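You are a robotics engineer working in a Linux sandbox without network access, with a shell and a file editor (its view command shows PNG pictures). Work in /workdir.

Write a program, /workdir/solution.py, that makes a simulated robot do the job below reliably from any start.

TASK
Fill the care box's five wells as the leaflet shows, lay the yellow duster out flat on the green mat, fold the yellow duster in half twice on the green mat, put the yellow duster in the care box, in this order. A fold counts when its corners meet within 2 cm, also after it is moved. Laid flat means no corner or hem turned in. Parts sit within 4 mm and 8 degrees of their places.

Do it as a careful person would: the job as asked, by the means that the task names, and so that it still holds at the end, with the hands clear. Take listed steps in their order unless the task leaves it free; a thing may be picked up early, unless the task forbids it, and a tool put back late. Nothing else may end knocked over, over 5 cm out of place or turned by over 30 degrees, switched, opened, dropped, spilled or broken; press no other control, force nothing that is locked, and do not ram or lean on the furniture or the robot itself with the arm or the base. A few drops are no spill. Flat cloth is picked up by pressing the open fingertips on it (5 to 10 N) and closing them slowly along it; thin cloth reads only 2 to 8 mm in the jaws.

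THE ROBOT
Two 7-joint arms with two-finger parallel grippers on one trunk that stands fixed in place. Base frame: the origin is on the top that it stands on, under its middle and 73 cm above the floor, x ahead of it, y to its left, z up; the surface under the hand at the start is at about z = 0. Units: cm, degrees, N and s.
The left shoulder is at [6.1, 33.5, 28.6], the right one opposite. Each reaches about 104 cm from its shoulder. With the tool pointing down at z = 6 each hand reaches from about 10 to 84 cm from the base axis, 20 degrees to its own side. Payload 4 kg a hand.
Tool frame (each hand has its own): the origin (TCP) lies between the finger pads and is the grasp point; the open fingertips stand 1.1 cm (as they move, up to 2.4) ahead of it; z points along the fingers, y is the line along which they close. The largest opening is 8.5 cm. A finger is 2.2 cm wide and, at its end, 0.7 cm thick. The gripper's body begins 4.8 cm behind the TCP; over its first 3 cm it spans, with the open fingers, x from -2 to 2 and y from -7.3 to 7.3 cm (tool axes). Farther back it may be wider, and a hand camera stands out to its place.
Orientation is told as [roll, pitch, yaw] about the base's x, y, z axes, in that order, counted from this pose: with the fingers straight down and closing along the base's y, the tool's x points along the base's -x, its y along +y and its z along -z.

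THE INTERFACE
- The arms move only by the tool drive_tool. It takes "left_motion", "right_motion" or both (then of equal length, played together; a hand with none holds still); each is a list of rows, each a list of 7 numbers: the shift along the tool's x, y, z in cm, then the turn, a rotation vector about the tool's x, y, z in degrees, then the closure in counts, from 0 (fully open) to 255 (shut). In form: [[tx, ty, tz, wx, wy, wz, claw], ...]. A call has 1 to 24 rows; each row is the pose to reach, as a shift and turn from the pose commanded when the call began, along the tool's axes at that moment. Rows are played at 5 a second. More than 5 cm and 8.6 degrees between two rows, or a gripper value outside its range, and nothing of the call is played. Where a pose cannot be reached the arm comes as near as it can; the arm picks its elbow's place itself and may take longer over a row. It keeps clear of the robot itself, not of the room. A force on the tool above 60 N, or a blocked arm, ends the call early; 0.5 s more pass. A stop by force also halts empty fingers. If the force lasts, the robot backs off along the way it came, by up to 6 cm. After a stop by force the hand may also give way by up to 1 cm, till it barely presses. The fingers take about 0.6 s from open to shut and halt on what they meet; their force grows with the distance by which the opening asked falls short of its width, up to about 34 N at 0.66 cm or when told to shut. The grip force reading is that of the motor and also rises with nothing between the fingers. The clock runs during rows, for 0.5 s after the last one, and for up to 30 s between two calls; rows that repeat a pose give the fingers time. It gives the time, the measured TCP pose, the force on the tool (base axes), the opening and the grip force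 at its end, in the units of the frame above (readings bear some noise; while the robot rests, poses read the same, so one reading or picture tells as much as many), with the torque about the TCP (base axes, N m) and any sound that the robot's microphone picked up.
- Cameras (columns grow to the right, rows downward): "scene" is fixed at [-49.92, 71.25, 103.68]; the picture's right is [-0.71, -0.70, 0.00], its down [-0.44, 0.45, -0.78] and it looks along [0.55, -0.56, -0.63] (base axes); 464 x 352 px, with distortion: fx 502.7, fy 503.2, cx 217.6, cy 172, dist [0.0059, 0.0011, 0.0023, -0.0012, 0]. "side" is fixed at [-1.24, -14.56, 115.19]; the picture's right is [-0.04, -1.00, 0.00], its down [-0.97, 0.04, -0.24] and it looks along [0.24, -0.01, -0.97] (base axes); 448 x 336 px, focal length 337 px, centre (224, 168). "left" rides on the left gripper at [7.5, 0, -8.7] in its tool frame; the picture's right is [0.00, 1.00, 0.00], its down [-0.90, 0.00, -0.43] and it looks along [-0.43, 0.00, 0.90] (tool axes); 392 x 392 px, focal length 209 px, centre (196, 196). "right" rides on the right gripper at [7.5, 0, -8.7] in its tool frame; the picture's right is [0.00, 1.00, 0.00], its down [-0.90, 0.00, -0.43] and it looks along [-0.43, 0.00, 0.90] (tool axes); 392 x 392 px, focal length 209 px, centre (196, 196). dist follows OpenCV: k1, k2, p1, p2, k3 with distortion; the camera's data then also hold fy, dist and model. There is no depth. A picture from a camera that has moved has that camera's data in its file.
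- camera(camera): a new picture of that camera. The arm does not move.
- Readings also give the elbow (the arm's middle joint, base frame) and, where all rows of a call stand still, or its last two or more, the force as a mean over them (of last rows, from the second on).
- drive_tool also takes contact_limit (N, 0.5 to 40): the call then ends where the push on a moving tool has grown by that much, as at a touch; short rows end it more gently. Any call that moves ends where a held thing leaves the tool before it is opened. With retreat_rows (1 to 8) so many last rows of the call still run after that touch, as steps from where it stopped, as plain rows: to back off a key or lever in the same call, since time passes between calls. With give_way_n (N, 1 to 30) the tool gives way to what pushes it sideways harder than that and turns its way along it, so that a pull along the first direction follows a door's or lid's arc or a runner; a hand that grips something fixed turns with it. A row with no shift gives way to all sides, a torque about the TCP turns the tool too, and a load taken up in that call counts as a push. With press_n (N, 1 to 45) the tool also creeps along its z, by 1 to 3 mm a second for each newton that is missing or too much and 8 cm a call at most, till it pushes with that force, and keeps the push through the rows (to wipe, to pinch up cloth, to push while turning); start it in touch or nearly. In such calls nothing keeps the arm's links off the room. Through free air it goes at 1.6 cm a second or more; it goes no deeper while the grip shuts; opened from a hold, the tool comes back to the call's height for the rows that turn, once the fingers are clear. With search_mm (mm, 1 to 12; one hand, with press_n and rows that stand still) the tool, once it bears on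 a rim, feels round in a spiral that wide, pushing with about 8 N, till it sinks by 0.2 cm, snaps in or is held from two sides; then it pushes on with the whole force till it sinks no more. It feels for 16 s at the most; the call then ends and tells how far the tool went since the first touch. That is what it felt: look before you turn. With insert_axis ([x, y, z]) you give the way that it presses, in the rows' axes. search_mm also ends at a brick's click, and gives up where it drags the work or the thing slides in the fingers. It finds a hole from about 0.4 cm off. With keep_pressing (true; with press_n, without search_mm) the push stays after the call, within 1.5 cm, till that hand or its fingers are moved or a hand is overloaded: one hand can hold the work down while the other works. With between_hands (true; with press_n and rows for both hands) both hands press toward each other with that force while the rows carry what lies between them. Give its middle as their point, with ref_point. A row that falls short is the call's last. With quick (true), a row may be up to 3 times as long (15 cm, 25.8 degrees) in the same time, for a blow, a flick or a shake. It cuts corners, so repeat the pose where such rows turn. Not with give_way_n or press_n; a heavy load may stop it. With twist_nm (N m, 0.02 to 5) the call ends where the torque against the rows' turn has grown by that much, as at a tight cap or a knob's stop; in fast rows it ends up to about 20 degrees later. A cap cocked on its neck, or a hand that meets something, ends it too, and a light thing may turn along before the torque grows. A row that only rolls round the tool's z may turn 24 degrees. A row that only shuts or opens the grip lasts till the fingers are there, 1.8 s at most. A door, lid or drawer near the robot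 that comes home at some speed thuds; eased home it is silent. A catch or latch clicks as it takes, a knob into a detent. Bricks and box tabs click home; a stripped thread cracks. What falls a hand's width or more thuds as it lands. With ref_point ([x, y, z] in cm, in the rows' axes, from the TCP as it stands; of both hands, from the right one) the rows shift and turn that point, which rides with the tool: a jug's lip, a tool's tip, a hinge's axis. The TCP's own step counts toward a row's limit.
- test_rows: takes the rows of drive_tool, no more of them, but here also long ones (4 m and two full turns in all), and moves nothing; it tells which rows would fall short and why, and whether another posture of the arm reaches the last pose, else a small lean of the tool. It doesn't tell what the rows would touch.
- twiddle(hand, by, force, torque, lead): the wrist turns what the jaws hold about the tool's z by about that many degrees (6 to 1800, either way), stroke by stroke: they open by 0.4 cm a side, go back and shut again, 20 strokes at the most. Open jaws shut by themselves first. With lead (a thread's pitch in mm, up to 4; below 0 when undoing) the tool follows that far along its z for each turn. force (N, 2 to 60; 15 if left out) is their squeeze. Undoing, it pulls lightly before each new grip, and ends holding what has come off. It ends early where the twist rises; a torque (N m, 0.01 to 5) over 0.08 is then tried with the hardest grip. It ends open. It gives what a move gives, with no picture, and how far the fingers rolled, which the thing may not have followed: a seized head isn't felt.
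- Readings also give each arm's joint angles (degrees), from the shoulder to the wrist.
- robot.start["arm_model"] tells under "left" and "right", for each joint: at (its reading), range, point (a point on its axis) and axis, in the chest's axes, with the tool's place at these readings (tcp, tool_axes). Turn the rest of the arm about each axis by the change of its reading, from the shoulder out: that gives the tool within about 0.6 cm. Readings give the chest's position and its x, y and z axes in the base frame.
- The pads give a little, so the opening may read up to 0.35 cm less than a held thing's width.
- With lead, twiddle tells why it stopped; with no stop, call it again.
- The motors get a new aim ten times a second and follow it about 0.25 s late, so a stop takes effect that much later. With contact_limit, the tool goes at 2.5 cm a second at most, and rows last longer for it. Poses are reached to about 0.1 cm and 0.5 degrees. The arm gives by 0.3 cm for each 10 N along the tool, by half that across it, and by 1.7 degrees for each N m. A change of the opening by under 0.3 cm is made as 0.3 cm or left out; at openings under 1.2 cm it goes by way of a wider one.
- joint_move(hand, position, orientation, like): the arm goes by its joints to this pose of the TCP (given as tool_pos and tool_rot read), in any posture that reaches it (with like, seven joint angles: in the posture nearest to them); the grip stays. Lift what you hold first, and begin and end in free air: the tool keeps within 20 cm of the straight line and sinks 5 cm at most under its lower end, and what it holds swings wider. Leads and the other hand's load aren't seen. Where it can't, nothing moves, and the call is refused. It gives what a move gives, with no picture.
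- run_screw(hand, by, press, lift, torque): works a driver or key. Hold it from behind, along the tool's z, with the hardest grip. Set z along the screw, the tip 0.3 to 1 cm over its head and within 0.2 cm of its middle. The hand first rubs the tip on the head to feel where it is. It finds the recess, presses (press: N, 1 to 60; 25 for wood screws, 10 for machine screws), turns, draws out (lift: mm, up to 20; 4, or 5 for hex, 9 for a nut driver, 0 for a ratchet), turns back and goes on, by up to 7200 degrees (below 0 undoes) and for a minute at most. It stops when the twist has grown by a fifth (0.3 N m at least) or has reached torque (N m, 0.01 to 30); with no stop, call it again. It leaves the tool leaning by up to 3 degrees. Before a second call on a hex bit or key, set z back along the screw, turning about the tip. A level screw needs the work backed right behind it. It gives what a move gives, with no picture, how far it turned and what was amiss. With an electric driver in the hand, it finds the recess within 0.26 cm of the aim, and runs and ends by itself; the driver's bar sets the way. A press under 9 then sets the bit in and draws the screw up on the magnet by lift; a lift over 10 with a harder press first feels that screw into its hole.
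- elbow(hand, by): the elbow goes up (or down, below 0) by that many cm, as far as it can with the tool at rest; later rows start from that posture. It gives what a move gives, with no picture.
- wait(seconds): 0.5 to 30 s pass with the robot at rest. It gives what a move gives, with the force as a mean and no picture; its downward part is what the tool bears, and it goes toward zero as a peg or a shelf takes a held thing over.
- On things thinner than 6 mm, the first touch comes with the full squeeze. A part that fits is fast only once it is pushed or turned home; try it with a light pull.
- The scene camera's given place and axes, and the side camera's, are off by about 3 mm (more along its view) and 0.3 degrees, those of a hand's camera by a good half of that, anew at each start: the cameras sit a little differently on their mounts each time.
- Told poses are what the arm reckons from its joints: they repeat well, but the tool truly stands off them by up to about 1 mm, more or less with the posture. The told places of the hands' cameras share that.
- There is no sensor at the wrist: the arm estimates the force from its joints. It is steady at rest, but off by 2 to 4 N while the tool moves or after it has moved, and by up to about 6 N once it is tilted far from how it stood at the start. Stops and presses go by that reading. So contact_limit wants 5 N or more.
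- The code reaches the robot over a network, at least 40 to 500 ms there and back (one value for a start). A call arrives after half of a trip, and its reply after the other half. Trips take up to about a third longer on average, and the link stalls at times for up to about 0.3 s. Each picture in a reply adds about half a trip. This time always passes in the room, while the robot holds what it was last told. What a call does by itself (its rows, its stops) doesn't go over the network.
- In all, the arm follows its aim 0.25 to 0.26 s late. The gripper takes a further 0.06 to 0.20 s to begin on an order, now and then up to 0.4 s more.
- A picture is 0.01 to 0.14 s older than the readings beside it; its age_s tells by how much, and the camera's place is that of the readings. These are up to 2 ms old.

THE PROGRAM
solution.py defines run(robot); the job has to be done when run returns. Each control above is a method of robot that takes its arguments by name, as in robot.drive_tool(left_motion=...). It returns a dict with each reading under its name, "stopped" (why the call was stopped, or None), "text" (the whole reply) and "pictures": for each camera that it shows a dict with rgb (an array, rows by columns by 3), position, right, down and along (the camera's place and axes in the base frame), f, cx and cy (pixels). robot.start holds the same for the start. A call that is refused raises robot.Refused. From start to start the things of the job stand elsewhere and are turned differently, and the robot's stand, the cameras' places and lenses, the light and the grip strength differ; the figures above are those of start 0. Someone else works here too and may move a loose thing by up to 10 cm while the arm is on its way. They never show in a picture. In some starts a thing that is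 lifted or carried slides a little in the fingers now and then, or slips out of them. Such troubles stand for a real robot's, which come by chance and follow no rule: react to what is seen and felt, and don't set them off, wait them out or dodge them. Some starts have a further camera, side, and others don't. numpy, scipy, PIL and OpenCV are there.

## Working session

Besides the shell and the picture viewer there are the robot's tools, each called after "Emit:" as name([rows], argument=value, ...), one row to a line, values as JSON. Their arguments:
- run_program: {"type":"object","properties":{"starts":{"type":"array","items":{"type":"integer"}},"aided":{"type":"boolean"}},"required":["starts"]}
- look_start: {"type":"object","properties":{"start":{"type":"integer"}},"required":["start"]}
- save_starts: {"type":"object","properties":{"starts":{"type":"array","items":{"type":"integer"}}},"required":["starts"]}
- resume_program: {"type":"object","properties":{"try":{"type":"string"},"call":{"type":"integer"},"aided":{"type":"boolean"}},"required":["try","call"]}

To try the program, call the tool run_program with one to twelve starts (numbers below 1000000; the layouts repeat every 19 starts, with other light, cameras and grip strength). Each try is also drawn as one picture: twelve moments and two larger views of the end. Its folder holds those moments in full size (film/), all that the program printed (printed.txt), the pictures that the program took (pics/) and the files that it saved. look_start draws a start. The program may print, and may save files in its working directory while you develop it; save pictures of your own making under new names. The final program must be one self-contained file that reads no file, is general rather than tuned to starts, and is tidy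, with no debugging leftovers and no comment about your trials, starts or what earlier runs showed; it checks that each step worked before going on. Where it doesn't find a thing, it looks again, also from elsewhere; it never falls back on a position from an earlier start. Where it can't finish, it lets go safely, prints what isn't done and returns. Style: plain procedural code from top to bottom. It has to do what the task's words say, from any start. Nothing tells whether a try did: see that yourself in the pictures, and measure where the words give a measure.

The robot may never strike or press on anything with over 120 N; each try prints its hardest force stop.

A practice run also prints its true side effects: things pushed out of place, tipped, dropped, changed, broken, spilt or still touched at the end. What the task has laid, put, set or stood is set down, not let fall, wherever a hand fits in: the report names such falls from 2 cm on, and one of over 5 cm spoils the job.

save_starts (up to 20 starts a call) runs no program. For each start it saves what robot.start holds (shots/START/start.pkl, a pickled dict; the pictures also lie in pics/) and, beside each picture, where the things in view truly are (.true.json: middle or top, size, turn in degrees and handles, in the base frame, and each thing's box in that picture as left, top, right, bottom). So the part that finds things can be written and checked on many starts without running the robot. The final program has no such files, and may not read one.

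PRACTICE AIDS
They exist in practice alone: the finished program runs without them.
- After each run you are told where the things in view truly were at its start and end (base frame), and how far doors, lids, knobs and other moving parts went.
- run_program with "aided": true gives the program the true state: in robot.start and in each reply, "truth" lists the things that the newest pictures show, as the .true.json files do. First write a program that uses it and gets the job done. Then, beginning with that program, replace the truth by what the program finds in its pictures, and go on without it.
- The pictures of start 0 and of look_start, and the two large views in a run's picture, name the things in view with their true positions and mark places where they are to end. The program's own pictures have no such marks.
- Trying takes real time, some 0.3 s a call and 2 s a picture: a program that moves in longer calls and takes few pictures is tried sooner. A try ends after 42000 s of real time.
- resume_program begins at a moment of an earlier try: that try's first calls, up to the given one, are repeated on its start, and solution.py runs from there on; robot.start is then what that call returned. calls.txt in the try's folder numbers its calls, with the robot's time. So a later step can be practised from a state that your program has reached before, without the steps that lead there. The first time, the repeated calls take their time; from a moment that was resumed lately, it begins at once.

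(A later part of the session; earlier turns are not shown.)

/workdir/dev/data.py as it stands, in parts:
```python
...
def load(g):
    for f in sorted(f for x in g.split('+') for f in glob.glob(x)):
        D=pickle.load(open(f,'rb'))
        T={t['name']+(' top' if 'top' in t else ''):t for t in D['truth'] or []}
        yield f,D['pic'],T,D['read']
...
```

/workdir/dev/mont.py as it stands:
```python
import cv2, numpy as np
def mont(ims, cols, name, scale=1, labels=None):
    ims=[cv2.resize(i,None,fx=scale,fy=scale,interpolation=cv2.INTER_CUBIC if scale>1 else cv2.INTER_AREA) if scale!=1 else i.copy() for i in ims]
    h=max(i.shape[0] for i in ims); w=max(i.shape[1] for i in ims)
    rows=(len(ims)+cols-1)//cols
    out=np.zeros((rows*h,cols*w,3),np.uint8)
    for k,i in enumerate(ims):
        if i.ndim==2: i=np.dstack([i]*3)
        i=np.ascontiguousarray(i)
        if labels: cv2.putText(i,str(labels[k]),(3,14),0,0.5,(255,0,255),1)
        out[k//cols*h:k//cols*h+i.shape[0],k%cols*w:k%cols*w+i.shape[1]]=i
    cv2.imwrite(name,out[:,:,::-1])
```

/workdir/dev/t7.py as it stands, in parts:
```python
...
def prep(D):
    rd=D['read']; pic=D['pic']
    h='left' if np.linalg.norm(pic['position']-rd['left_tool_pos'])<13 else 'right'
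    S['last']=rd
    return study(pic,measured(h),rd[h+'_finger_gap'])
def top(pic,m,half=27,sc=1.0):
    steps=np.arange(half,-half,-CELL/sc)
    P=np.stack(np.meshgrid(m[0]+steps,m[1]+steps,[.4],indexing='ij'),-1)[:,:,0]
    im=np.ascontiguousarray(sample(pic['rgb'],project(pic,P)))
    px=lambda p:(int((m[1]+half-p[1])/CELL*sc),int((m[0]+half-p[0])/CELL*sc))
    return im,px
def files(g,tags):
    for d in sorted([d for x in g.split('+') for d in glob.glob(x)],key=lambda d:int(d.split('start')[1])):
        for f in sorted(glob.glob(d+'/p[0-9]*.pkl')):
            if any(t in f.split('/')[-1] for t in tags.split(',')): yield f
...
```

```bash
cd /workdir; cat dev/c3.py; echo ------; cat dev/c5.py; echo -----; cat s/vision.py
```

```text
def spread_of():
    C = np.array(thing('yellow duster')['own_corners'])
    D = sorted(round(float(np.linalg.norm(C[i] - C[j])), 1) for i in range(4) for j in range(i))
    log('SPREAD', D)
def close_in(hands, gap, force, shift=None):
    """shut the jaws along the cloth while pressing, ease the press, lift a little; returns the hands that hold"""
    for k in range(3):
        fs = [0] * (3 if k == 0 else 0) + list(np.linspace(0, 1, 7)[1:]) + [1.2]
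        r = play({h: [(S['cmd'][h][0] + (0 if shift is None else shift * min(f, 1) * gap / 2), S['cmd'][h][1], claw(gap * (1 - f)) if f < 1 else 255) for f in fs] for h in hands}, press_n=force)
        if not r['stopped']: break
        gap = max(r[h + '_finger_gap'] for h in hands)
    shows(hands, 'pinch')
    play({h: [(meas(h)[0] + UP * 0.2, S['cmd'][h][1], 255)] * 2 for h in hands}); shows(hands, 'eased')
    stay(hands, [255] * 3, [0.5, 1.3, 2.2]); shows(hands, 'lifted')
    return [h for h in hands if S['last'][h + '_finger_gap'] > 0.1]
def grasp(spots, gap=4.2, force=7):
    held = []
    for k in range(3):
        poses = {h: grip_pose(h, p + k * 0.9 * way(inward), closing + (0, 0, 45)[k], spin, strict) for h, (p, closing, inward, spin, strict) in spots.items() if h not in held}
        hover(poses, gap + 0.5 * k)
        held += close_in(list(poses), gap + 0.5 * k, force)
        if len(held) == len(spots): return True
        log('MISSED', k, held)
    if held: release(held)
    return False
def lay_keys(end, d, length, run, last=((2.5, 2.5), (0, 1.2))):
    return [at(end - d * s, z) for s, z in ((run, length + 2.8), (run - 6.5, length + 0.3), (run - 13, length - 2.6), *last)]
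def iron(hands, out, gap=4.6):
    ways = {}
    for h in hands:
        p, R, t = level(h, at(tip_now(h) - 2.0 * out, 0.6), yaw_now(h))
        ways[h] = [(p, R)]
    move(ways, step=1.2); du('down')
    gaps = [0, 0] + list(np.linspace(0, gap, 6)[1:]) + [gap] * 3
    fw = [0, 0] + list(np.linspace(0, gap / 2, 6)[1:]) + [gap / 2 + s for s in (1, 2, 3)]
    play({h: [(S['cmd'][h][0] + out * f, S['cmd'][h][1], claw(g) if g else 255) for g, f in zip(gaps, fw)] for h in hands}, press_n=5)
    shows(hands, 'ironed'); du()
    stay(hands, [claw(gap)] * 3, [1, 3, 7])
def spread(a, b, centre, mat, clean):
    if abs(wrap(90 - head(a['p'] - b['p']))) > 90: a, b = b, a
    spin = wrap(90 - head(a['p'] - b['p']))
    e = unit(a['p'] - b['p']); n = np.cross(e, UP); ahead = n @ (a['p'] - centre) > 0
    out = n if ahead else -n
    final = clean and ahead
    if clean:
        spots = {h: (at(t['p'] - 2.5 * out - s * 1.6 * e, 0.3), head(out), head(-out - s * e), spin, 3 if final else 0.3) for h, t, s in (('left', a, 1), ('right', b, -1))}
    else:
        spots = {h: (at(t['p'] + 2.7 * way(t['inward']), 0.3), t['inward'] + 90, t['inward'], spin, 1) for h, t in (('left', a), ('right', b))}
    if not grasp(spots, force=7 if clean else 5): return None
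    m0 = note(HANDS); w = np.linalg.norm(tip_now('left') - tip_now('right'))
    more = max(0.3, 24 - w)
    y = mat[1] - 1 + max(0, w - 28) / 2
    if final:
        keys = lay_keys(np.array([mat[0] + 12, y, 0]), way(0), 26.8, min(35, mat[0] - 3), ((2, 5.2), (0, 3.6)))
    elif clean:
        keys = lay_keys(np.array([26, y, 0]), way(180), 26.8, mat[0] + 1)
    else:
        keys = [np.array([x, y, z]) for x, z in ((mat[0] + 27, 33), (mat[0] + 12, 24), (27, 2.5), (25, 1.2))]
    top = keys[0]
    log('spread w %.1f spin %.0f clean %d final %d' % (w, spin, clean, final))
    swing([(at(m0, 8), 0, 0), (at(.7 * m0 + .3 * top, 25), .3 * spin, 0), (at(.3 * m0 + .7 * top, top[2] + 2), .7 * spin, more / 2), (top, spin, more)], hold=2); du('curtain'); shows(HANDS)
    swing([(k, spin, more) for k in keys[1:]], step=3.5, flat_end=final); du('laid'); shows(HANDS)
    ends = [tip_now(h) for h in HANDS]
    if final and min(S['last'][h + '_finger_gap'] for h in HANDS) > 0.1:
        iron(HANDS, way(0))
    else:
        release(HANDS)
    return dict(ends=[at(p, 0) for p in ends], back=way(180 if final else 0), sure=[bool(t.get('sure')) for t in (a, b)])
def drag(t, mat):
    end = np.array([mat[0] + 3, mat[1] - 17, 0]); d = way(-90)
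    spin = wrap(90 - t['inward'])
    if not grasp({'left': (at(t['p'] + 2.5 * way(t['inward']), 0.3), t['inward'] + 90, t['inward'], spin, 1)}): return None
    m0 = note(['left']); top = at(end - 48 * d, 45)
    az = head(top - SH['left']); y0 = S['hold']['left'][1]
    spin = az + np.clip(wrap(y0 + spin - az), -100, 60) - y0
    swing([(at(m0, 8), 0, 0), (at((m0 + top) / 2, 42), spin / 2, 0), (top, spin, 0)], hold=2); du('hang'); show('left')
    swing([(at(end - s * d, z), spin, 0) for s, z in ((28, 30), (3, 3), (0, 1.2))], step=4); du('laid')
    release(['left'])
    return dict(ends=[end], back=-d, sure=[False])
def hems(c, T):
    """pairs of tips joined by a straight run of the outline as long as a side"""
    out = []; n = len(c)
    for a in T:
        for b in T:
            k = (b['i'] - a['i']) % n; w = np.linalg.norm(b['p'] - a['p'])
            if not (25 < w < 33.5 and k * 0.25 < w + 4): continue
            e = (b['p'] - a['p'])[:2] / w
            run = c[(a['i'] + np.arange(k)) % n]
            bow = np.abs(cross(e, run - a['p'][:2])).max()
            sides = [c[(a['i'] - 32) % n] - c[(a['i'] - 4) % n], c[(b['i'] + 32) % n] - c[(b['i'] + 4) % n]]
            off = [abs(wrap(head(s) - head(e) - 90)) for s in sides]
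            if bow < 2.2:
                out.append(dict(a=a, b=b, w=w, bow=bow, off=off, cost=sum(min(o, 40) for o in off) + 6 * abs(w - SIDE) + 8 * bow))
    return sorted(out, key=lambda h: h['cost'])
def flatness(c):
    m, a, lx, ly = square(c)
    cut = max(np.linalg.norm(c - (m + s * lx / 2 * way(a) + t * ly / 2 * way(a + 90))[:2], axis=1).min() for s in (1, -1) for t in (1, -1))
    log('flatness', m, 'a %.1f size %.1f %.1f cut %.1f area %.0f' % (a, lx, ly, cut, area(c)))
    return min(lx, ly) > 30 and cut < 2 and area(c) > 940
def flatten(mat, heap):
    c, T = look(mat, 'heap', heap, 46)
    last = None; tries = 0
    for n in range(8):
        if last is None:
            last = drag(max(T, key=lambda t: t['p'][0]), mat); tries = 0
        else:
            tries += 1
            mid = np.mean(last['ends'], 0); centre = at(c.mean(0), 0)
            deep = max(T, key=lambda t: (t['p'] - mid) @ last['back']); deep['sure'] = True
            H = [h for h in hems(c, T) if deep is h['a'] or deep is h['b']]
            log('deep', deep['p'], [(h['a']['p'][:2].round().tolist(), h['b']['p'][:2].round().tolist(), round(h['w'], 1), round(h['bow'], 1), np.round(h['off']).tolist(), int(h['cost'])) for h in H])
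            if H and len(last['ends']) == 2:
                h = H[0]
                last = spread(h['a'], h['b'], centre, mat, max(h['off']) < 20 and h['w'] > 29.3)
            else:
                end = last['ends'][int(np.argmax(last['sure']))]
                last = spread(deep, min([t for t in T if t is not deep], key=lambda t: np.linalg.norm(t['p'] - end)), centre, mat, False)
        centre = mat if last is None else np.mean(last['ends'], 0) + last['back'] * (19 if len(last['ends']) == 1 else 14)
        c, T = look(mat, 'op%d' % n, centre)
        if flatness(c): return c
def fold_one(c, mat):
    m, a, lx, ly = square(c)
    spots = {h: (at(m + s * (ly / 2 - 2.0) * way(a + 90), .3), a, a - s * 90, -a, 5) for h, s in (('left', 1), ('right', -1))}
    if not grasp(spots, 4.6): return
    m0 = note(HANDS); du('ridge')
    keys = lay_keys(mat + [11, -3, 0], way(0), 14.2, 27)
    swing([(at(m0, 13), 0, 0), (keys[0], -a, .2)], hold=1); du('hang')
    swing([(k, -a, .2) for k in keys[1:]], step=3); du('laid'); shows(HANDS)
    release(HANDS, 5)
def side_by_side(h, tip, a, swing_out):
    tilt = {'left': -12, 'right': 20}[h]
    R = turn(way(a), swing_out) @ turn(way(a - 90), tilt) @ downward(a)
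    return tip - TIP * R[:, 2] + UP * 1.1 * abs(np.sin(np.radians(tilt))), R
def fold_two(c, mat, gap, force):
    m, a, lx, ly = square(c); log('square', m, a, lx, ly)
    offs = {'left': lx / 2 - 2.3, 'right': 2.0 - lx / 2}
    ways = {}
    for h in HANDS:
        p, R = side_by_side(h, at(m + offs[h] * way(a), .75), a, 0)
        ways[h] = [(*w, claw(gap)) for w in glide(h, [p + UP * 10 - 14 * at(R[:, 2], 0) - ([0, 12, 0] if h == 'right' else 0 * UP)], [a])[:-1]] + [(p + UP * 6 - 4 * at(R[:, 2], 0), R), (p, R)]
    move(ways); shows(HANDS, 'hover')
    held = close_in(HANDS, gap, force); du('ridge')
    keys = lay_keys(mat + [4.6, -16, 0], way(-90), 14.2, 27)
    def pair(keys):
        out = lambda k: float(np.clip(1.8 * (k[1] - 12), 0, 40) * min(1, (k[2] - 1.2) / 7))
        return {h: [side_by_side(h, k + offs[h] * way(b), b, out(k) * (h == 'right')) for k, b in keys] for h in HANDS}
    move(pair([(at(m, 8), a), (at(.7 * m + .3 * keys[0], 14), a / 2), (keys[0], 0)]), hold=1); du('hang'); shows(HANDS); snap('left', 'hang')
    move(pair([(k, 0) for k in keys[1:4]] + [(keys[4] + UP * .2, 0)]), step=3); du('laid'); shows(HANDS)
    release(HANDS, 5)
def stow(c, mat):
    m, a, lx, ly = square(c); log('square', m, a, lx, ly)
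    box = mat + [4.6, -37, 0]; gap = 4.6
    travel({'left': lean('left', at(mat + [0, 15, 0], 30), 0)})
    R = turn(way(a), 7) @ downward(a); tip = at(m - (ly / 2 - 1.6) * way(a + 90), .6)
    p = tip - TIP * R[:, 2] + UP * 0.6
    move({'right': [(*w, claw(gap)) for w in glide('right', [tip + UP * 12], [a])[:-1]] + [(p + UP * 8, R), (p, R)]})
    close_in(['right'], gap, 14, way(a + 90))
    m0 = note(['right']); snap('right', 'ridge')
    swing([(at(m0 + [0, -2, 0], 6), 0, 0), (at(box + [0, 10, 0], 8), -a, 0), (at(box, 7), -a, 0), (at(box + [0, -4, 0], 4), -a, 0), (at(box + [0, -5.5, 0], 2.4), -a, 0)], step=2.5); du('inbox')
    release(['right'], 5)
    travel({'right': eye_pose('right', box, 35)}); snap('right', 'end'); du('end'); spread_of()
------
def pp(h, tip, a, tilt, swing_out=0):
    R = turn(way(a), swing_out) @ turn(way(a - 90), tilt) @ downward(a)
    return tip - TIP * R[:, 2] + UP * 1.1 * abs(np.sin(np.radians(tilt))), R
def shut(hands, gap, force, rows=6):
    fs = [0] * 3 + list(np.linspace(0, 1, rows + 1)[1:]) + [1.2]
    play({h: [(*S['cmd'][h], claw(gap * (1 - f)) if f < 1 else 255) for f in fs] for h in hands}, press_n=force)
    shows(hands, 'pinch')
    play({h: [(meas(h)[0] + UP * 0.2, S['cmd'][h][1], 255)] * 2 for h in hands})
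def fold_two(mat, gap, force, tilts, tent=0, near=2.0, far=2.3):
    C = corners(); a = 0
    ym = (C[:, 1].max() + C[:, 1].min()) / 2; x0 = C[:, 0].mean()
    m = np.array([x0 + 7.8, ym, 0]); offs = {'left': 7.6 - far, 'right': near - 7.8}
    ways = {}
    for h in HANDS:
        p, R = pp(h, at(m + offs[h] * way(a), .85), a, tilts[h])
        g = 4.2 if tent and h == 'left' else gap
        if tent and h == 'right': p = p - 5 * R[:, 2]
        ways[h] = [(*w, claw(g)) for w in glide(h, [p + UP * 10 - 14 * at(R[:, 2], 0) - ([0, 12, 0] if h == 'right' else 0 * UP)], [a])[:-1]] + [(p + UP * 6 - 4 * at(R[:, 2], 0), R), (p, R)]
    move(ways)
    if tent:
        shut(['left'], 4.2, force); du('far')
        stay(['left'], [255] * 3, [tent / 3, tent * 2 / 3, tent]); du('tent'); snap('right', 'tent')
        move({'right': [pp('right', at(m + offs['right'] * way(a), 1.2), a, tilts['right'])]}, step=2)
        stay(['right'], [claw(gap * f) for f in (.75, .5, .25)] + [255] * 3); du('near')
    else:
        shut(HANDS, gap, force); du('pinched')
    keys = lay_keys(mat + [4.6, -16, 0], way(-90), 14.2, 27)
    def pair(keys):
        out = lambda k: float(np.clip(1.8 * (k[1] - 12), 0, 40) * min(1, (k[2] - 1.2) / 7))
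        return {h: [pp(h, k + offs[h] * way(b), b, tilts[h], out(k) * (h == 'right')) for k, b in keys] for h in HANDS}
    move(pair([(at(m, 8), a), (at(.7 * m + .3 * keys[0], 14), a / 2), (keys[0], 0)]), hold=1); du('hang'); shows(HANDS); snap('left', 'hang'); snap('scene')
    move(pair([(k, 0) for k in keys[1:4]] + [(keys[4] + UP * .2, 0)]), step=3); du('laid')
    play({h: [(S['cmd'][h][0] + UP * z, S['cmd'][h][1], claw(5)) for z in (0, 0, 0, 1, 3, 6, 10, 14)] for h in HANDS})
    snap('right', 'fold2'); du('fold2'); spread_of()
def run(robot):
    init(robot); du('start')
    fold_two(np.array([39.5, 23.5, 0]), *ARGS)
-----
# ---------------------------------------------------------------- seeing

def project(pic, points):
    d = np.asarray(points, float) - pic['position']
    depth = np.maximum(d @ pic['along'], 0.5)
    return np.stack([pic['cx'] + pic['f'] * (d @ pic['right']) / depth,
                     pic['cy'] + pic['f'] * (d @ pic['down']) / depth], axis=-1)


def sample(image, uv):
    """Values of an image at a table of picture positions; 0 outside."""
    uv = (uv - 0.5).astype(np.float32)
    return cv2.remap(image, uv[..., 0], uv[..., 1], cv2.INTER_LINEAR)


def blur(image, sigma):
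    return cv2.GaussianBlur(image, (0, 0), sigma)


def between(x, low, high, soft):
    return np.clip(np.minimum(x - low, high - x) / soft + 0.5, 0, 1)


def cover(pic, points):
    """The part of a picture that a convex thing with these points covers."""
    mask = np.zeros(pic['rgb'].shape[:2], np.uint8)
    cv2.fillConvexPoly(mask, cv2.convexHull(project(pic, points).astype(np.int32)), 1)
    return mask > 0


def corners_of(low, high):
    return np.array([[x, y, z] for x in (low[0], high[0]) for y in (low[1], high[1]) for z in (low[2], high[2])])


def study(pic, pose, gap):
    """Adds to a hand camera's picture how much each pixel looks like each material, and where the hand hides the view."""
    rgb = pic['rgb'].astype(np.float32)
    pic['tone'] = tone = np.log(blur(rgb, 0.7) + 8)
    red, blue, light = tone[..., 0] - tone[..., 1], tone[..., 2] - tone[..., 1], tone[..., 1]
    shade = np.clip(70 * np.log(rgb[..., 1] + 8) - 140, 0, 255).astype(np.uint8)
    speckle = blur(cv2.medianBlur(cv2.absdiff(shade, cv2.medianBlur(shade, 7)), 5).astype(np.float32), 1)
    tan = between(blur(red + blue, 1), -0.3, 0.075, 0.06) * between(blur(red - blue, 1), 0.12, 0.8, 0.1)
    gold = between(red, -0.08, 0.47, 0.08) * between(blue, -3, -0.38, 0.12)
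    glare = between(red, -0.05, 0.07, 0.04) * between(light, 5.15, 9, 0.2) * np.interp(blue, [-0.25, -0.1, 0.04, 0.08], [1, 0.55, 0.55, 0])
    pic['maps'] = dict(
        sage=between(red, -0.3, -0.06, 0.06) * between(blue, -0.2, 0.09, 0.06),
        blue=between(blue, 0.095, 0.6, 0.08) * between(red, -0.4, 0.04, 0.06),
        gold=np.maximum(gold, glare).astype(np.float32),
        amber=between(red, 0.33, 1.5, 0.1) * between(blue, -3, -0.24, 0.12),
        white=between(red + blue, -0.16, 0.05, 0.06) * between(red - blue, -0.08, 0.28, 0.08) * between(light, 4.5, 9, 0.4),
        black=between(red, -0.1, 0.1, 0.06) * between(blue, -0.08, 0.16, 0.06) * between(light, 0, 4.9, 0.5),
        cork=tan * between(speckle, 2.6, 99, 1.6) * between(blur(light, 1.5), 4.1, 9, 0.3),
        wood=tan * between(light, 4.7, 9, 0.3),
        green=between(red, -1, -0.25, 0.1) * between(blue, -0.4, 0.05, 0.06))
    tip = np.interp(gap, [4, 8.5], [TIP, 1.1])
    hidden = np.zeros(light.shape, bool)
    for s in (1, -1):
        for low, high in (((-1.2, s * gap / 2, tip - 3.8), (1.2, s * (gap / 2 + 0.9), tip + 0.1)),
                          ((-2, s * (gap / 2 + 0.2), -6), (1.7, s * 7.5, tip - 3.6)), ((-3, 0, -7), (2.2, s * 7.5, -4.8))):
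            hidden |= cover(pic, corners_of(low, high) @ pose[1].T + pose[0])
    pic['open'] = (~hidden).astype(np.float32)
    return pic


def climb(score, start, steps, rounds=5):
    """Pattern search for the best of score, which rates a whole table of guesses at once."""
    best, steps = np.array(start, float), np.array(steps, float)
    free = np.flatnonzero(steps)
    moves = np.zeros((3 ** len(free), len(best)))
    moves[:, free] = np.array(list(np.ndindex(*[3] * len(free)))) - 1
    moves = moves[np.argsort(np.abs(moves).sum(axis=1), kind='stable')]
    moves = moves[np.abs(moves).sum(axis=1) <= 2]
    for _ in range(rounds):
        for _ in range(8):
            values = score(best + moves * steps)
            k = int(np.argmax(values))
            best = best + moves[k] * steps
            if k == 0:
                break
        steps = steps / 2
    return best, float(values[k])
```

```bash
cd /workdir; cat dev/t8.py; ls runs | tail -15; for s in 0 1 9 13; do echo == $s; grep -v "^.*TEST" runs/024_start$s/log.txt | cut -c1-230 | grep -E "TURN|DRAG|area|pinched|GRIPS|taut" | head -40; done
```

```text
# rows = starts, columns = looks
exec(open('dev/t7.py').read().split("if __name__")[0])
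sc=float(sys.argv[3]); half=float(sys.argv[4]) if len(sys.argv)>4 else 24
rows={}
for f in files(sys.argv[1],sys.argv[2]):
    D=pickle.load(open(f,'rb')); pic=prep(D); t=[t for t in D['truth'] or [] if 'duster' in t['name']]
    m=t[0]['centre'] if t else pic['position']*[1,1,0]
    im,px=top(pic,m,half,sc)
    if t:
        for k,c in enumerate(t[0]['own_corners']): cv2.drawMarker(im,px(c),[(255,0,0),(0,0,255),(255,0,255),(0,0,0)][k],0,7)
    n=f.split('start')[1].split('/')[0]
    if os.path.exists(os.path.dirname(f)+'/log.txt'):
        L=open(os.path.dirname(f)+'/log.txt').read().split('\n'); now=D['read']['clock']
        import re
        for l in L:
            g=re.match(r'\[ *([\d.]+)\|.*?(TURN|DRAG|GRIPS) (.*)',l)
            if g and now-.5<float(g[1])<now+14:
                for v in re.findall(r'\[([^\[\]\(]*)\]',g[3]):
                    cv2.circle(im,px([float(x) for x in v.split()]),4,(255,255,255),1)
    cv2.putText(im,n+' '+f.split('/')[-1][4:-4]+(' %d'%(100*t[0]['lies_open']) if t else ''),(3,12),0,.42,(255,255,255),1); rows.setdefault(n,[]).append(im)
w=max(len(r) for r in rows.values())
mont([i for r in rows.values() for i in r+[r[0]*0]*(w-len(r))],w,'v/a.png')
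023_start6
023_start7
023_start9
024_start0
024_start1
024_start11
024_start12
024_start13
024_start2
024_start3
024_start4
024_start5
024_start6
024_start7
024_start9
== 0
[ 32.2|  78|12] area 291 rect [37.18 43.14  0.  ] 5.2439351081848145 28.624456431753348 14.824701932617131 [7.22 5.56 3.19 2.94]
[ 39.0|  93|14] DRAG [37.2  37.69  0.3 ] cost 4 -81
[ 54.4| 230|19] pinched [0.41] [0.24]
[ 71.9| 349|27] area 213 rect [38.26  2.41  0.  ] 25.742868423461914 17.775961479431732 17.79650404250736 [2.76 4.49 5.39 1.59]
[ 71.9| 350|27] TURN [38.49 10.3   0.3 ] [45.97 -1.4   0.3 ] span 13.9 spin -37 to 0 cost 29 (106, -8) (17, 0)
[ 96.6| 543|34] pinched [0.0, 0.71] [0.0, 0.24]
[110.5| 706|38] pinched [0.53] [0.27]
[116.9| 785|40] taut 13.9 -> 16.3
[131.1| 862|47] area 405 rect [42.78  9.62  0.  ] -1.4141159057617188 28.550634542154718 21.267087944538456 [ 1.26  6.48 10.28  0.63]
[131.1| 864|47] TURN [31.49 12.7   0.3 ] [54.51  0.92  0.3 ] span 25.9 spin -63 to 180 cost 20 (-1, 0) (144, 0)
[154.7| 990|54] pinched [0.0, 0.32] [0.0, 0.32]
[164.6|1114|58] pinched [0.32] [0.24]
[201.6|1443|62] pinched [0.27] [0.27]
[208.0|1499|64] taut 25.9 -> 29.3
[222.0|1563|71] area 818 rect [33.27  6.67  0.  ] -19.284530639648438 31.07567845873325 31.436566807275504 [0.61 0.25 9.45 0.42]
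[222.0|1564|71] TURN [49.98 15.31  0.3 ] [ 40.99 -10.45   0.3 ] span 27.3 spin 19 to 0 cost 8 (-109, 0) (71, 0)
[243.9|1673|78] pinched [0.44, 0.0] [0.24, 0.0]
[253.4|1766|82] pinched [0.24] [0.24]
[273.4|1877|90] area 946 rect [40.67  9.13  0.  ] 2.4303977489471436 30.836213460130907 31.775835049392597 [0.98 0.33 1.56 0.75]
[273.4|1877|90] GRIPS [55.14 24.71  0.  ] [26.61 -6.    0.  ] cost 2
[297.1|1975|102] area 875 rect [43.99 12.97  0.  ] 1.527983546257019 30.911840471310676 30.78631043383479 [0.58 1.69 0.33 1.63]
[297.1|1975|102] GRIPS [29.33 26.75  0.  ] [58.44 -1.2   0.  ] cost 12
[321.2|2111|114] area 704 rect [35.69 18.15  0.  ] -6.2225341796875 32.05240839701702 29.2133353317393 [1.64 0.05 8.97 0.42]
[321.2|2112|114] TURN [49.58 28.9   0.3 ] [23.63 31.92  0.3 ] span 26.1 spin 96 to 180 cost 18 (-6, 0) (-6, 0)
[331.9|2138|123] DRAG [28.99  6.81  0.3 ] cost 4 56
[344.6|2180|128] pinched [0.0] [0.0]
[354.1|2226|132] pinched [0.2] [0.2]
[371.4|2316|140] area 417 rect [40.37 10.24  0.  ] 22.162757873535156 17.408853292826585 34.79286924701572 [ 1.    5.07  1.12 11.4 ]
[371.4|2317|140] TURN [40.15 26.83  0.3 ] [45.28  9.87  0.3 ] span 17.7 spin -18 to 0 cost 14 (73, 0) (70, 0)
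[390.2|2421|147] pinched [0.0, 0.53] [0.0, 0.24]
[398.9|2502|151] pinched [0.2] [0.2]
[406.6|2566|153] taut 17.7 -> 23.8
[421.9|2629|160] area 600 rect [47.14  6.41  0.  ] 23.433961868286133 30.84798765568189 24.83677688576377 [0.29 1.31 4.25 9.49]
[421.9|2630|160] TURN [55.24 20.97  0.3 ] [31.48  9.58  0.3 ] span 26.3 spin 64 to 180 cost 14 (26, 0) (26, 0)
[443.7|2720|167] pinched [0.2, 0.36] [0.2, 0.27]
[449.7|2763|169] taut 26.3 -> 28.2
[464.5|2819|176] area 879 rect [38.88  9.67  0.  ] -0.151092529296875 30.02118430463122 30.994236045847938 [0.3  0.28 1.68 0.43]
== 1
[ 29.3|  76|12] area 318 rect [29.7  43.71  0.  ] 10.371756553649902 28.750258745560863 15.699202481597528 [7.72 4.97 4.07 3.14]
[ 34.5|  87|14] DRAG [33.51 49.84  0.3 ] cost 4 53
[ 44.7| 144|19] pinched [0.13] [0.13]
[ 58.7| 236|27] area 370 rect [39.14 16.05  0.  ] 30.069652557373047 18.899755018878643 31.12296679636269 [ 5.59  3.79  1.27 11.99]
[ 58.7| 238|27] TURN [28.8  25.44  0.3 ] [39.58  1.41  0.3 ] span 26.3 spin -24 to 180 cost 18 (-41, -8) (73, 0)
[ 76.8| 381|34] pinched [0.47, 0.75] [0.36, 0.52]
[ 84.2| 471|38] pinched [0.16] [0.13]
[ 96.1| 599|42] pinched [0.68] [0.44]
[105.3| 685|46] pinched [0.39] [0.39]
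[111.2| 762|48] taut 26.3 -> 31.5
[122.7| 840|55] area 214 rect [36.46  3.55  0.  ] -8.148178100585938 23.66144598546757 14.305052918907545 [2.44 7.97 0.82 1.77]
[122.7| 842|55] TURN [44.07 -2.6   0.3 ] [26.83  0.43  0.3 ] span 17.5 spin 101 to 0 cost 25 (-63, 0) (18, 8)
[142.3| 975|62] pinched [0.0, 0.68] [0.0, 0.57]
[150.3|1075|66] pinched [0.0] [0.0]
[162.9|1251|70] pinched [0.75] [0.21]
[175.7|1372|74] pinched [0.6] [0.44]
[192.4|1527|78] pinched [0.52] [0.52]
[200.1|1594|80] taut 17.5 -> 23.9
[213.2|1658|87] area 647 rect [44.64 16.99  0.  ] -13.569282531738281 26.49736769004225 31.39159442323301 [6.97 2.43 0.5  3.67]
[213.2|1659|87] TURN [39.38 32.29  0.3 ] [30.85  6.33  0.3 ] span 27.3 spin 18 to 180 cost 8 (72, 0) (72, 0)
[232.1|1765|94] pinched [0.23, 0.31] [0.23, 0.23]
[248.2|1856|102] area 958 rect [38.7  14.08  0.  ] 0.4700259268283844 31.30108779814088 31.715077934363777 [1.02 1.1  0.99 0.73]
== 9
[ 23.3|  63|12] area 297 rect [25.73 64.57  0.  ] -14.451766967773438 25.24948499763513 17.15972361044382 [1.87 4.94 2.62 7.25]
[ 28.9|  75|14] DRAG [25.43 59.07  0.3 ] cost 6 -79
[ 43.3| 183|19] pinched [0.24] [0.24]
[ 57.2| 277|27] area 330 rect [37.97 28.51  0.  ] 14.533108711242676 17.242748603230496 30.39306144264683 [2.73 0.62 1.91 9.36]
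[ 57.2| 278|27] TURN [28.41 39.3   0.3 ] [35.99 14.97  0.3 ] span 25.5 spin -19 to 180 cost 18 (-12, -8) (90, 0)
[ 74.7| 397|34] pinched [0.0, 0.27] [0.0, 0.27]
[ 86.2| 535|38] pinched [0.27] [0.24]
[ 91.2| 588|40] taut 25.5 -> 27.2
[102.7| 647|47] area 561 rect [28.28 28.02  0.  ] -6.9054718017578125 21.149158661558545 31.12805495708786 [0.4  0.51 3.38 3.16]
[102.7| 648|47] TURN [38.04 40.53  0.3 ] [31.97 14.01  0.3 ] span 27.2 spin 13 to 0 cost 6 (77, 0) (77, 0)
[119.5| 779|54] pinched [0.27, 0.08] [0.24, 0.03]
[131.0| 885|58] pinched [0.27] [0.27]
[146.5| 964|66] area 953 rect [39.47 28.8   0.  ] 3.311107635498047 31.208001507652522 31.618416676127218 [0.67 0.76 0.72 0.65]
[146.5| 964|66] GRIPS [53.73 44.94  0.  ] [25.25 12.69  0.  ] cost 2
[168.5|1077|78] area 843 rect [37.08 25.81  0.  ] 0.5885171890258789 29.92075553002562 33.82844313572422 [0.3  3.71 0.5  4.43]
[168.5|1078|78] TURN [25.02 37.38  0.3 ] [24.68 11.12  0.3 ] span 26.3 spin 1 to 180 cost 37 (89, -32) (89, 0)
[192.6|1241|85] pinched [0.27, 0.24] [0.27, 0.24]
[198.8|1293|87] taut 26.3 -> 29.2
[211.1|1346|94] area 858 rect [34.01 31.45  0.  ] 2.8602004051208496 28.662220067701714 32.381455533817615 [0.37 1.78 0.41 1.55]
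[211.1|1346|94] GRIPS [47.26 48.07  0.  ] [20.86 14.77  0.  ] cost 2
[229.3|1422|106] area 667 rect [30.55 23.11  0.  ] 15.454774856567383 31.77785483451846 30.390310787227545 [ 0.33  2.38  0.84 10.74]
[229.3|1423|106] TURN [39.68 39.44  0.3 ] [36.87 13.56  0.3 ] span 26.0 spin 6 to 0 cost 5 (84, 0) (84, 0)
[249.2|1541|113] pinched [0.24, 0.11] [0.24, 0.11]
[254.1|1575|115] taut 26.0 -> 29.8
[268.4|1633|122] area 432 rect [33.39 43.02  0.  ] -16.08141326904297 37.989960033900296 19.8003417358954 [ 0.73  1.92 11.32  9.08]
[268.4|1634|122] TURN [19.24 53.79  0.3 ] [35.49 34.06  0.3 ] span 25.6 spin -39 to 180 cost 28 (-3, -8) (86, 8)
[293.2|1786|129] pinched [0.27, 0.0] [0.24, 0.0]
[306.1|1899|133] pinched [0.41] [0.24]
[313.0|1966|136] taut 25.6 -> 28.5
[326.4|2053|143] area 865 rect [30.41 26.55  0.  ] -14.522781372070312 31.259337116369835 31.87632077409958 [0.72 0.91 7.37 0.78]
[326.4|2053|143] GRIPS [48.94 37.65  0.  ] [18.65 14.8   0.  ] cost 3
[350.3|2212|155] area 513 rect [19.53 19.81  0.  ] -34.963199615478516 29.437712977446246 26.6714485033548 [ 2.25  3.23 13.75  2.67]
== 13
[ 29.5|  70|12] area 299 rect [26.8  51.79  0.  ] 24.776222229003906 28.569547618561256 14.868205523058524 [6.51 5.68 3.17 3.56]
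[ 35.5|  83|14] DRAG [28.06 58.36  0.3 ] cost 5 70
[ 45.4| 132|19] pinched [0.0] [0.0]
[ 57.7| 211|23] pinched [0.2] [0.2]
[ 72.5| 291|31] area 369 rect [34.64 20.89  0.  ] -18.867340087890625 18.237665894498697 34.879609619226486 [ 4.68  5.86 12.2   1.78]
[ 72.5| 292|31] TURN [38.05 35.74  0.3 ] [29.52 27.65  0.3 ] span 11.8 spin 45 to 180 cost 43 (78, -24) (4, 0)
[ 90.8| 417|38] pinched [0.24, 0.28] [0.24, 0.28]
[103.8| 525|41] taut 11.8 -> 30.5
[117.3| 585|48] area 931 rect [32.75 26.31  0.  ] -4.414794921875 30.561345853687996 31.624622404466415 [0.43 0.4  1.03 0.96]
[117.3| 585|48] GRIPS [48.94 40.56  0.  ] [16.91 12.56  0.  ] cost 3
[137.0| 668|60] area 865 rect [29.61 24.45  0.  ] -3.5387115478515625 32.30665303331768 31.858630483754474 [0.28 3.59 0.54 3.07]
[137.0| 668|60] GRIPS [17.76 39.91  0.  ] [43.31 10.27  0.  ] cost 37
[159.8| 757|72] area 945 rect [31.36 24.01  0.  ] -2.6176223754882812 31.213577568854706 32.71734826850971 [1.69 0.5  1.72 0.29]
[159.8| 758|72] TURN [45.09 36.33  0.3 ] [43.96  9.08  0.3 ] span 27.3 spin 2 to 0 cost 63 (13, 0) (88, 0)
[179.5| 854|79] pinched [0.36, 0.0] [0.24, 0.0]
[187.0| 910|83] pinched [0.24] [0.24]
[202.9|1005|91] area 885 rect [39.88 18.16  0.  ] 4.441184043884277 31.078120851753642 31.525823399816474 [0.54 0.37 1.44 3.37]
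[202.9|1005|91] GRIPS [54.   34.56  0.  ] [26.81  2.04  0.  ] cost 2
[225.2|1136|103] area 821 rect [43.82 22.08  0.  ] 6.501563549041748 31.209106707112056 32.572037702162454 [0.49 3.09 0.3  6.67]
[225.2|1137|103] TURN [55.64 37.46  0.3 ] [29.19 31.55  0.3 ] span 27.1 spin 78 to 180 cost 14 (12, 0) (12, 0)
[231.9|1159|112] DRAG [55.57 37.81  0.3 ] cost 4 49
[240.5|1202|117] pinched [0.15] [0.15]
[255.4|1286|125] area 267 rect [33.66 19.01  0.  ] 10.772475242614746 10.77686193872319 34.118241937683656 [3.76 0.56 1.86 4.24]
[255.4|1287|125] TURN [27.58 33.08  0.3 ] [33.29  4.83  0.3 ] span 28.8 spin -11 to 180 cost 21 (-40, -16) (45, 0)
[273.0|1394|132] pinched [0.41, 0.36] [0.24, 0.36]
[280.7|1466|136] pinched [0.36] [0.36]
[293.8|1579|140] pinched [0.41] [0.36]
[309.1|1675|148] area 436 rect [30.19 18.68  0.  ] -5.0164794921875 22.085407428367002 37.21479357506214 [13.31  0.38  2.67 11.45]
[309.1|1676|148] TURN [38.95 14.87  0.3 ] [21.94  2.98  0.3 ] span 20.8 spin 55 to 0 cost 20 (-52, 0) (85, 0)
[332.9|1837|155] pinched [0.28, 0.15] [0.28, 0.15]
[337.9|1876|157] taut 20.8 -> 22.2
[354.0|1963|164] area 928 rect [37.4  17.59  0.  ] -6.171272277832031 31.574754022517137 31.560144391105453 [1.79 0.48 2.44 3.74]
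```

```bash
cd /workdir; python3 dev/t8.py 'runs/024_start[019]' op,flat 0.75 23
```

```text
(no output)
```

View /workdir/v/a.png

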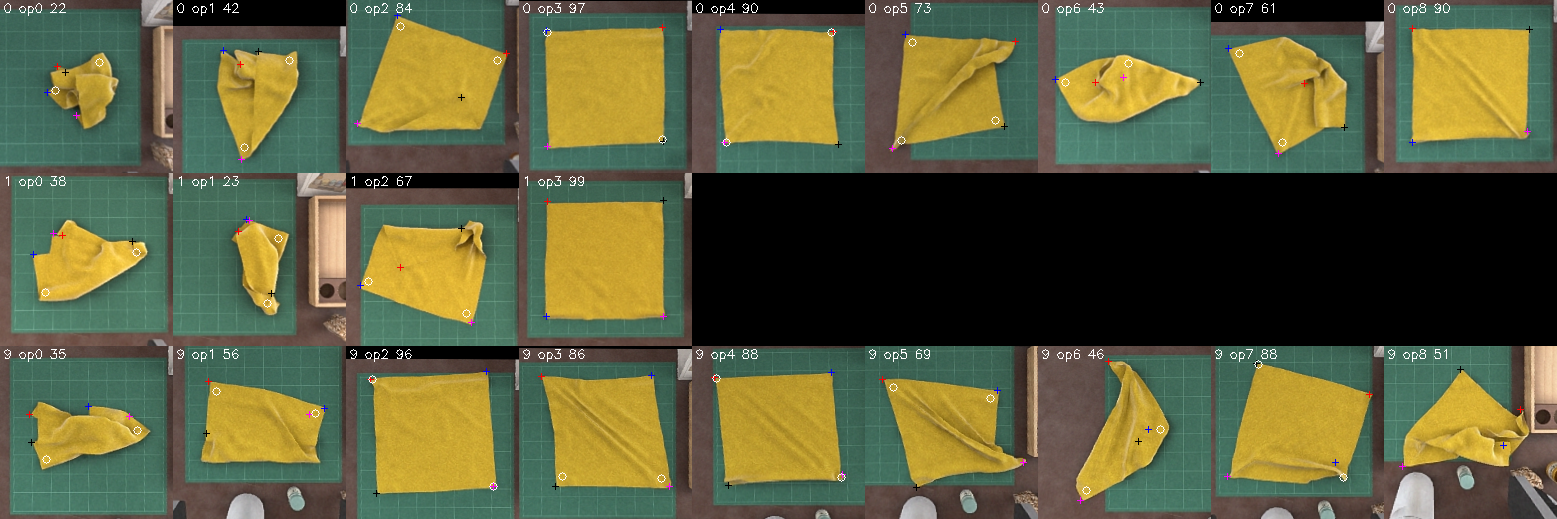

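```bash
cd /workdir; cat dev/t7.py; cat > dev/t11.py <<'EOF'
# close views of nearly flat states: t11.py glob minshare cols scale
exec(open('dev/t7.py').read().split("if __name__")[0])
ims=[]
for f in files(sys.argv[1],'op,flat'):
    D=pickle.load(open(f,'rb')); t=[t for t in D['truth'] or [] if 'duster' in t['name']]
    if not t or t[0]['lies_open']<float(sys.argv[2]): continue
    pic=prep(D); im,px=top(pic,t[0]['centre'],19,float(sys.argv[4]))
    for k,c in enumerate(t[0]['own_corners']): cv2.circle(im,px(c),2,(255,0,0),-1)
    cv2.putText(im,f.split('start')[1].split('/')[0]+' '+f.split('/')[-1][4:-4]+' %d z%.1f'%(100*t[0]['lies_open'],t[0]['top_z']),(3,12),0,.45,(255,255,255),1); ims.append(im)
    last=t[0]
print(last, len(ims))
mont(ims,int(sys.argv[3]),'v/a.png')
EOF
python3 dev/t11.py 'runs/024_start*' 0.93 4 1.9
```

```text
import os,sys,glob,pickle; sys.path.insert(0,'dev')
for f in ('motion','debug','vision','places','models','parts','cloth'): exec(open(f's/{f}.py').read())
from mont import mont
def prep(D):
    rd=D['read']; pic=D['pic']
    h='left' if np.linalg.norm(pic['position']-rd['left_tool_pos'])<13 else 'right'
    S['last']=rd
    return study(pic,measured(h),rd[h+'_finger_gap'])
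def top(pic,m,half=27,sc=1.0):
    steps=np.arange(half,-half,-CELL/sc)
    P=np.stack(np.meshgrid(m[0]+steps,m[1]+steps,[.4],indexing='ij'),-1)[:,:,0]
    im=np.ascontiguousarray(sample(pic['rgb'],project(pic,P)))
    px=lambda p:(int((m[1]+half-p[1])/CELL*sc),int((m[0]+half-p[0])/CELL*sc))
    return im,px
def files(g,tags):
    for d in sorted([d for x in g.split('+') for d in glob.glob(x)],key=lambda d:int(d.split('start')[1])):
        for f in sorted(glob.glob(d+'/p[0-9]*.pkl')):
            if any(t in f.split('/')[-1] for t in tags.split(',')): yield f
if __name__=='__main__':
  ims=[];lab=[]; S['held']=[]
  for f in files(sys.argv[1],sys.argv[4]):
    D=pickle.load(open(f,'rb')); pic=prep(D); t=[t for t in D['truth'] or [] if 'duster' in t['name']]
    m=t[0]['centre'] if t else pic['position']*[1,1,0]
    t0=time.time(); sh=trace(pic,m); dt=time.time()-t0
    im,px=top(pic,m,27,float(sys.argv[3]))
    if sh:
        o=sh['outline']
        for p,c in zip(o[::2],sh['creases'][::2]): cv2.circle(im,px(p),1,(int(min(255,c*1200)),0,int(max(0,255-c*1200))),-1)
        for k in tips(o): cv2.circle(im,px(o[k]),4,(255,255,255),1)
        if len(sys.argv)>5:
            for n,(c,a,b) in enumerate(hem_pairs(sh,float(sys.argv[5]))[:2]):
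                cv2.line(im,px(o[a]),px(o[b]),(0,255,255) if clean_hem(o,a,b) else (0,0,0),2-n)
    if t:
        for c in t[0]['own_corners']: cv2.drawMarker(im,px(c),(255,0,255),0,7)
    ims.append(im); lab.append(f.split('start')[1].replace('/',' ')[:-4]+(' %d %d'%(area(o),sh['whole']) if sh else ''))
  mont(ims,int(sys.argv[2]),'v/a.png',1,labels=lab); print(dt)
{'name': 'yellow duster', 'centre': [37.4, 17.9, 0.5], 'corners': [[21.4, 6.1, 1.3], [50.2, 3.8, 0.5], [54.3, 30.5, 0.4], [23.4, 35.0, 0.5]], 'top_z': 2.5, 'own_corners': [[47.7, 5.2, 0.3], [54.3, 30.5, 0.4], [23.4, 35.0, 0.5], [22.9, 6.1, 1.5]], 'lies_open': 0.94} 12
```

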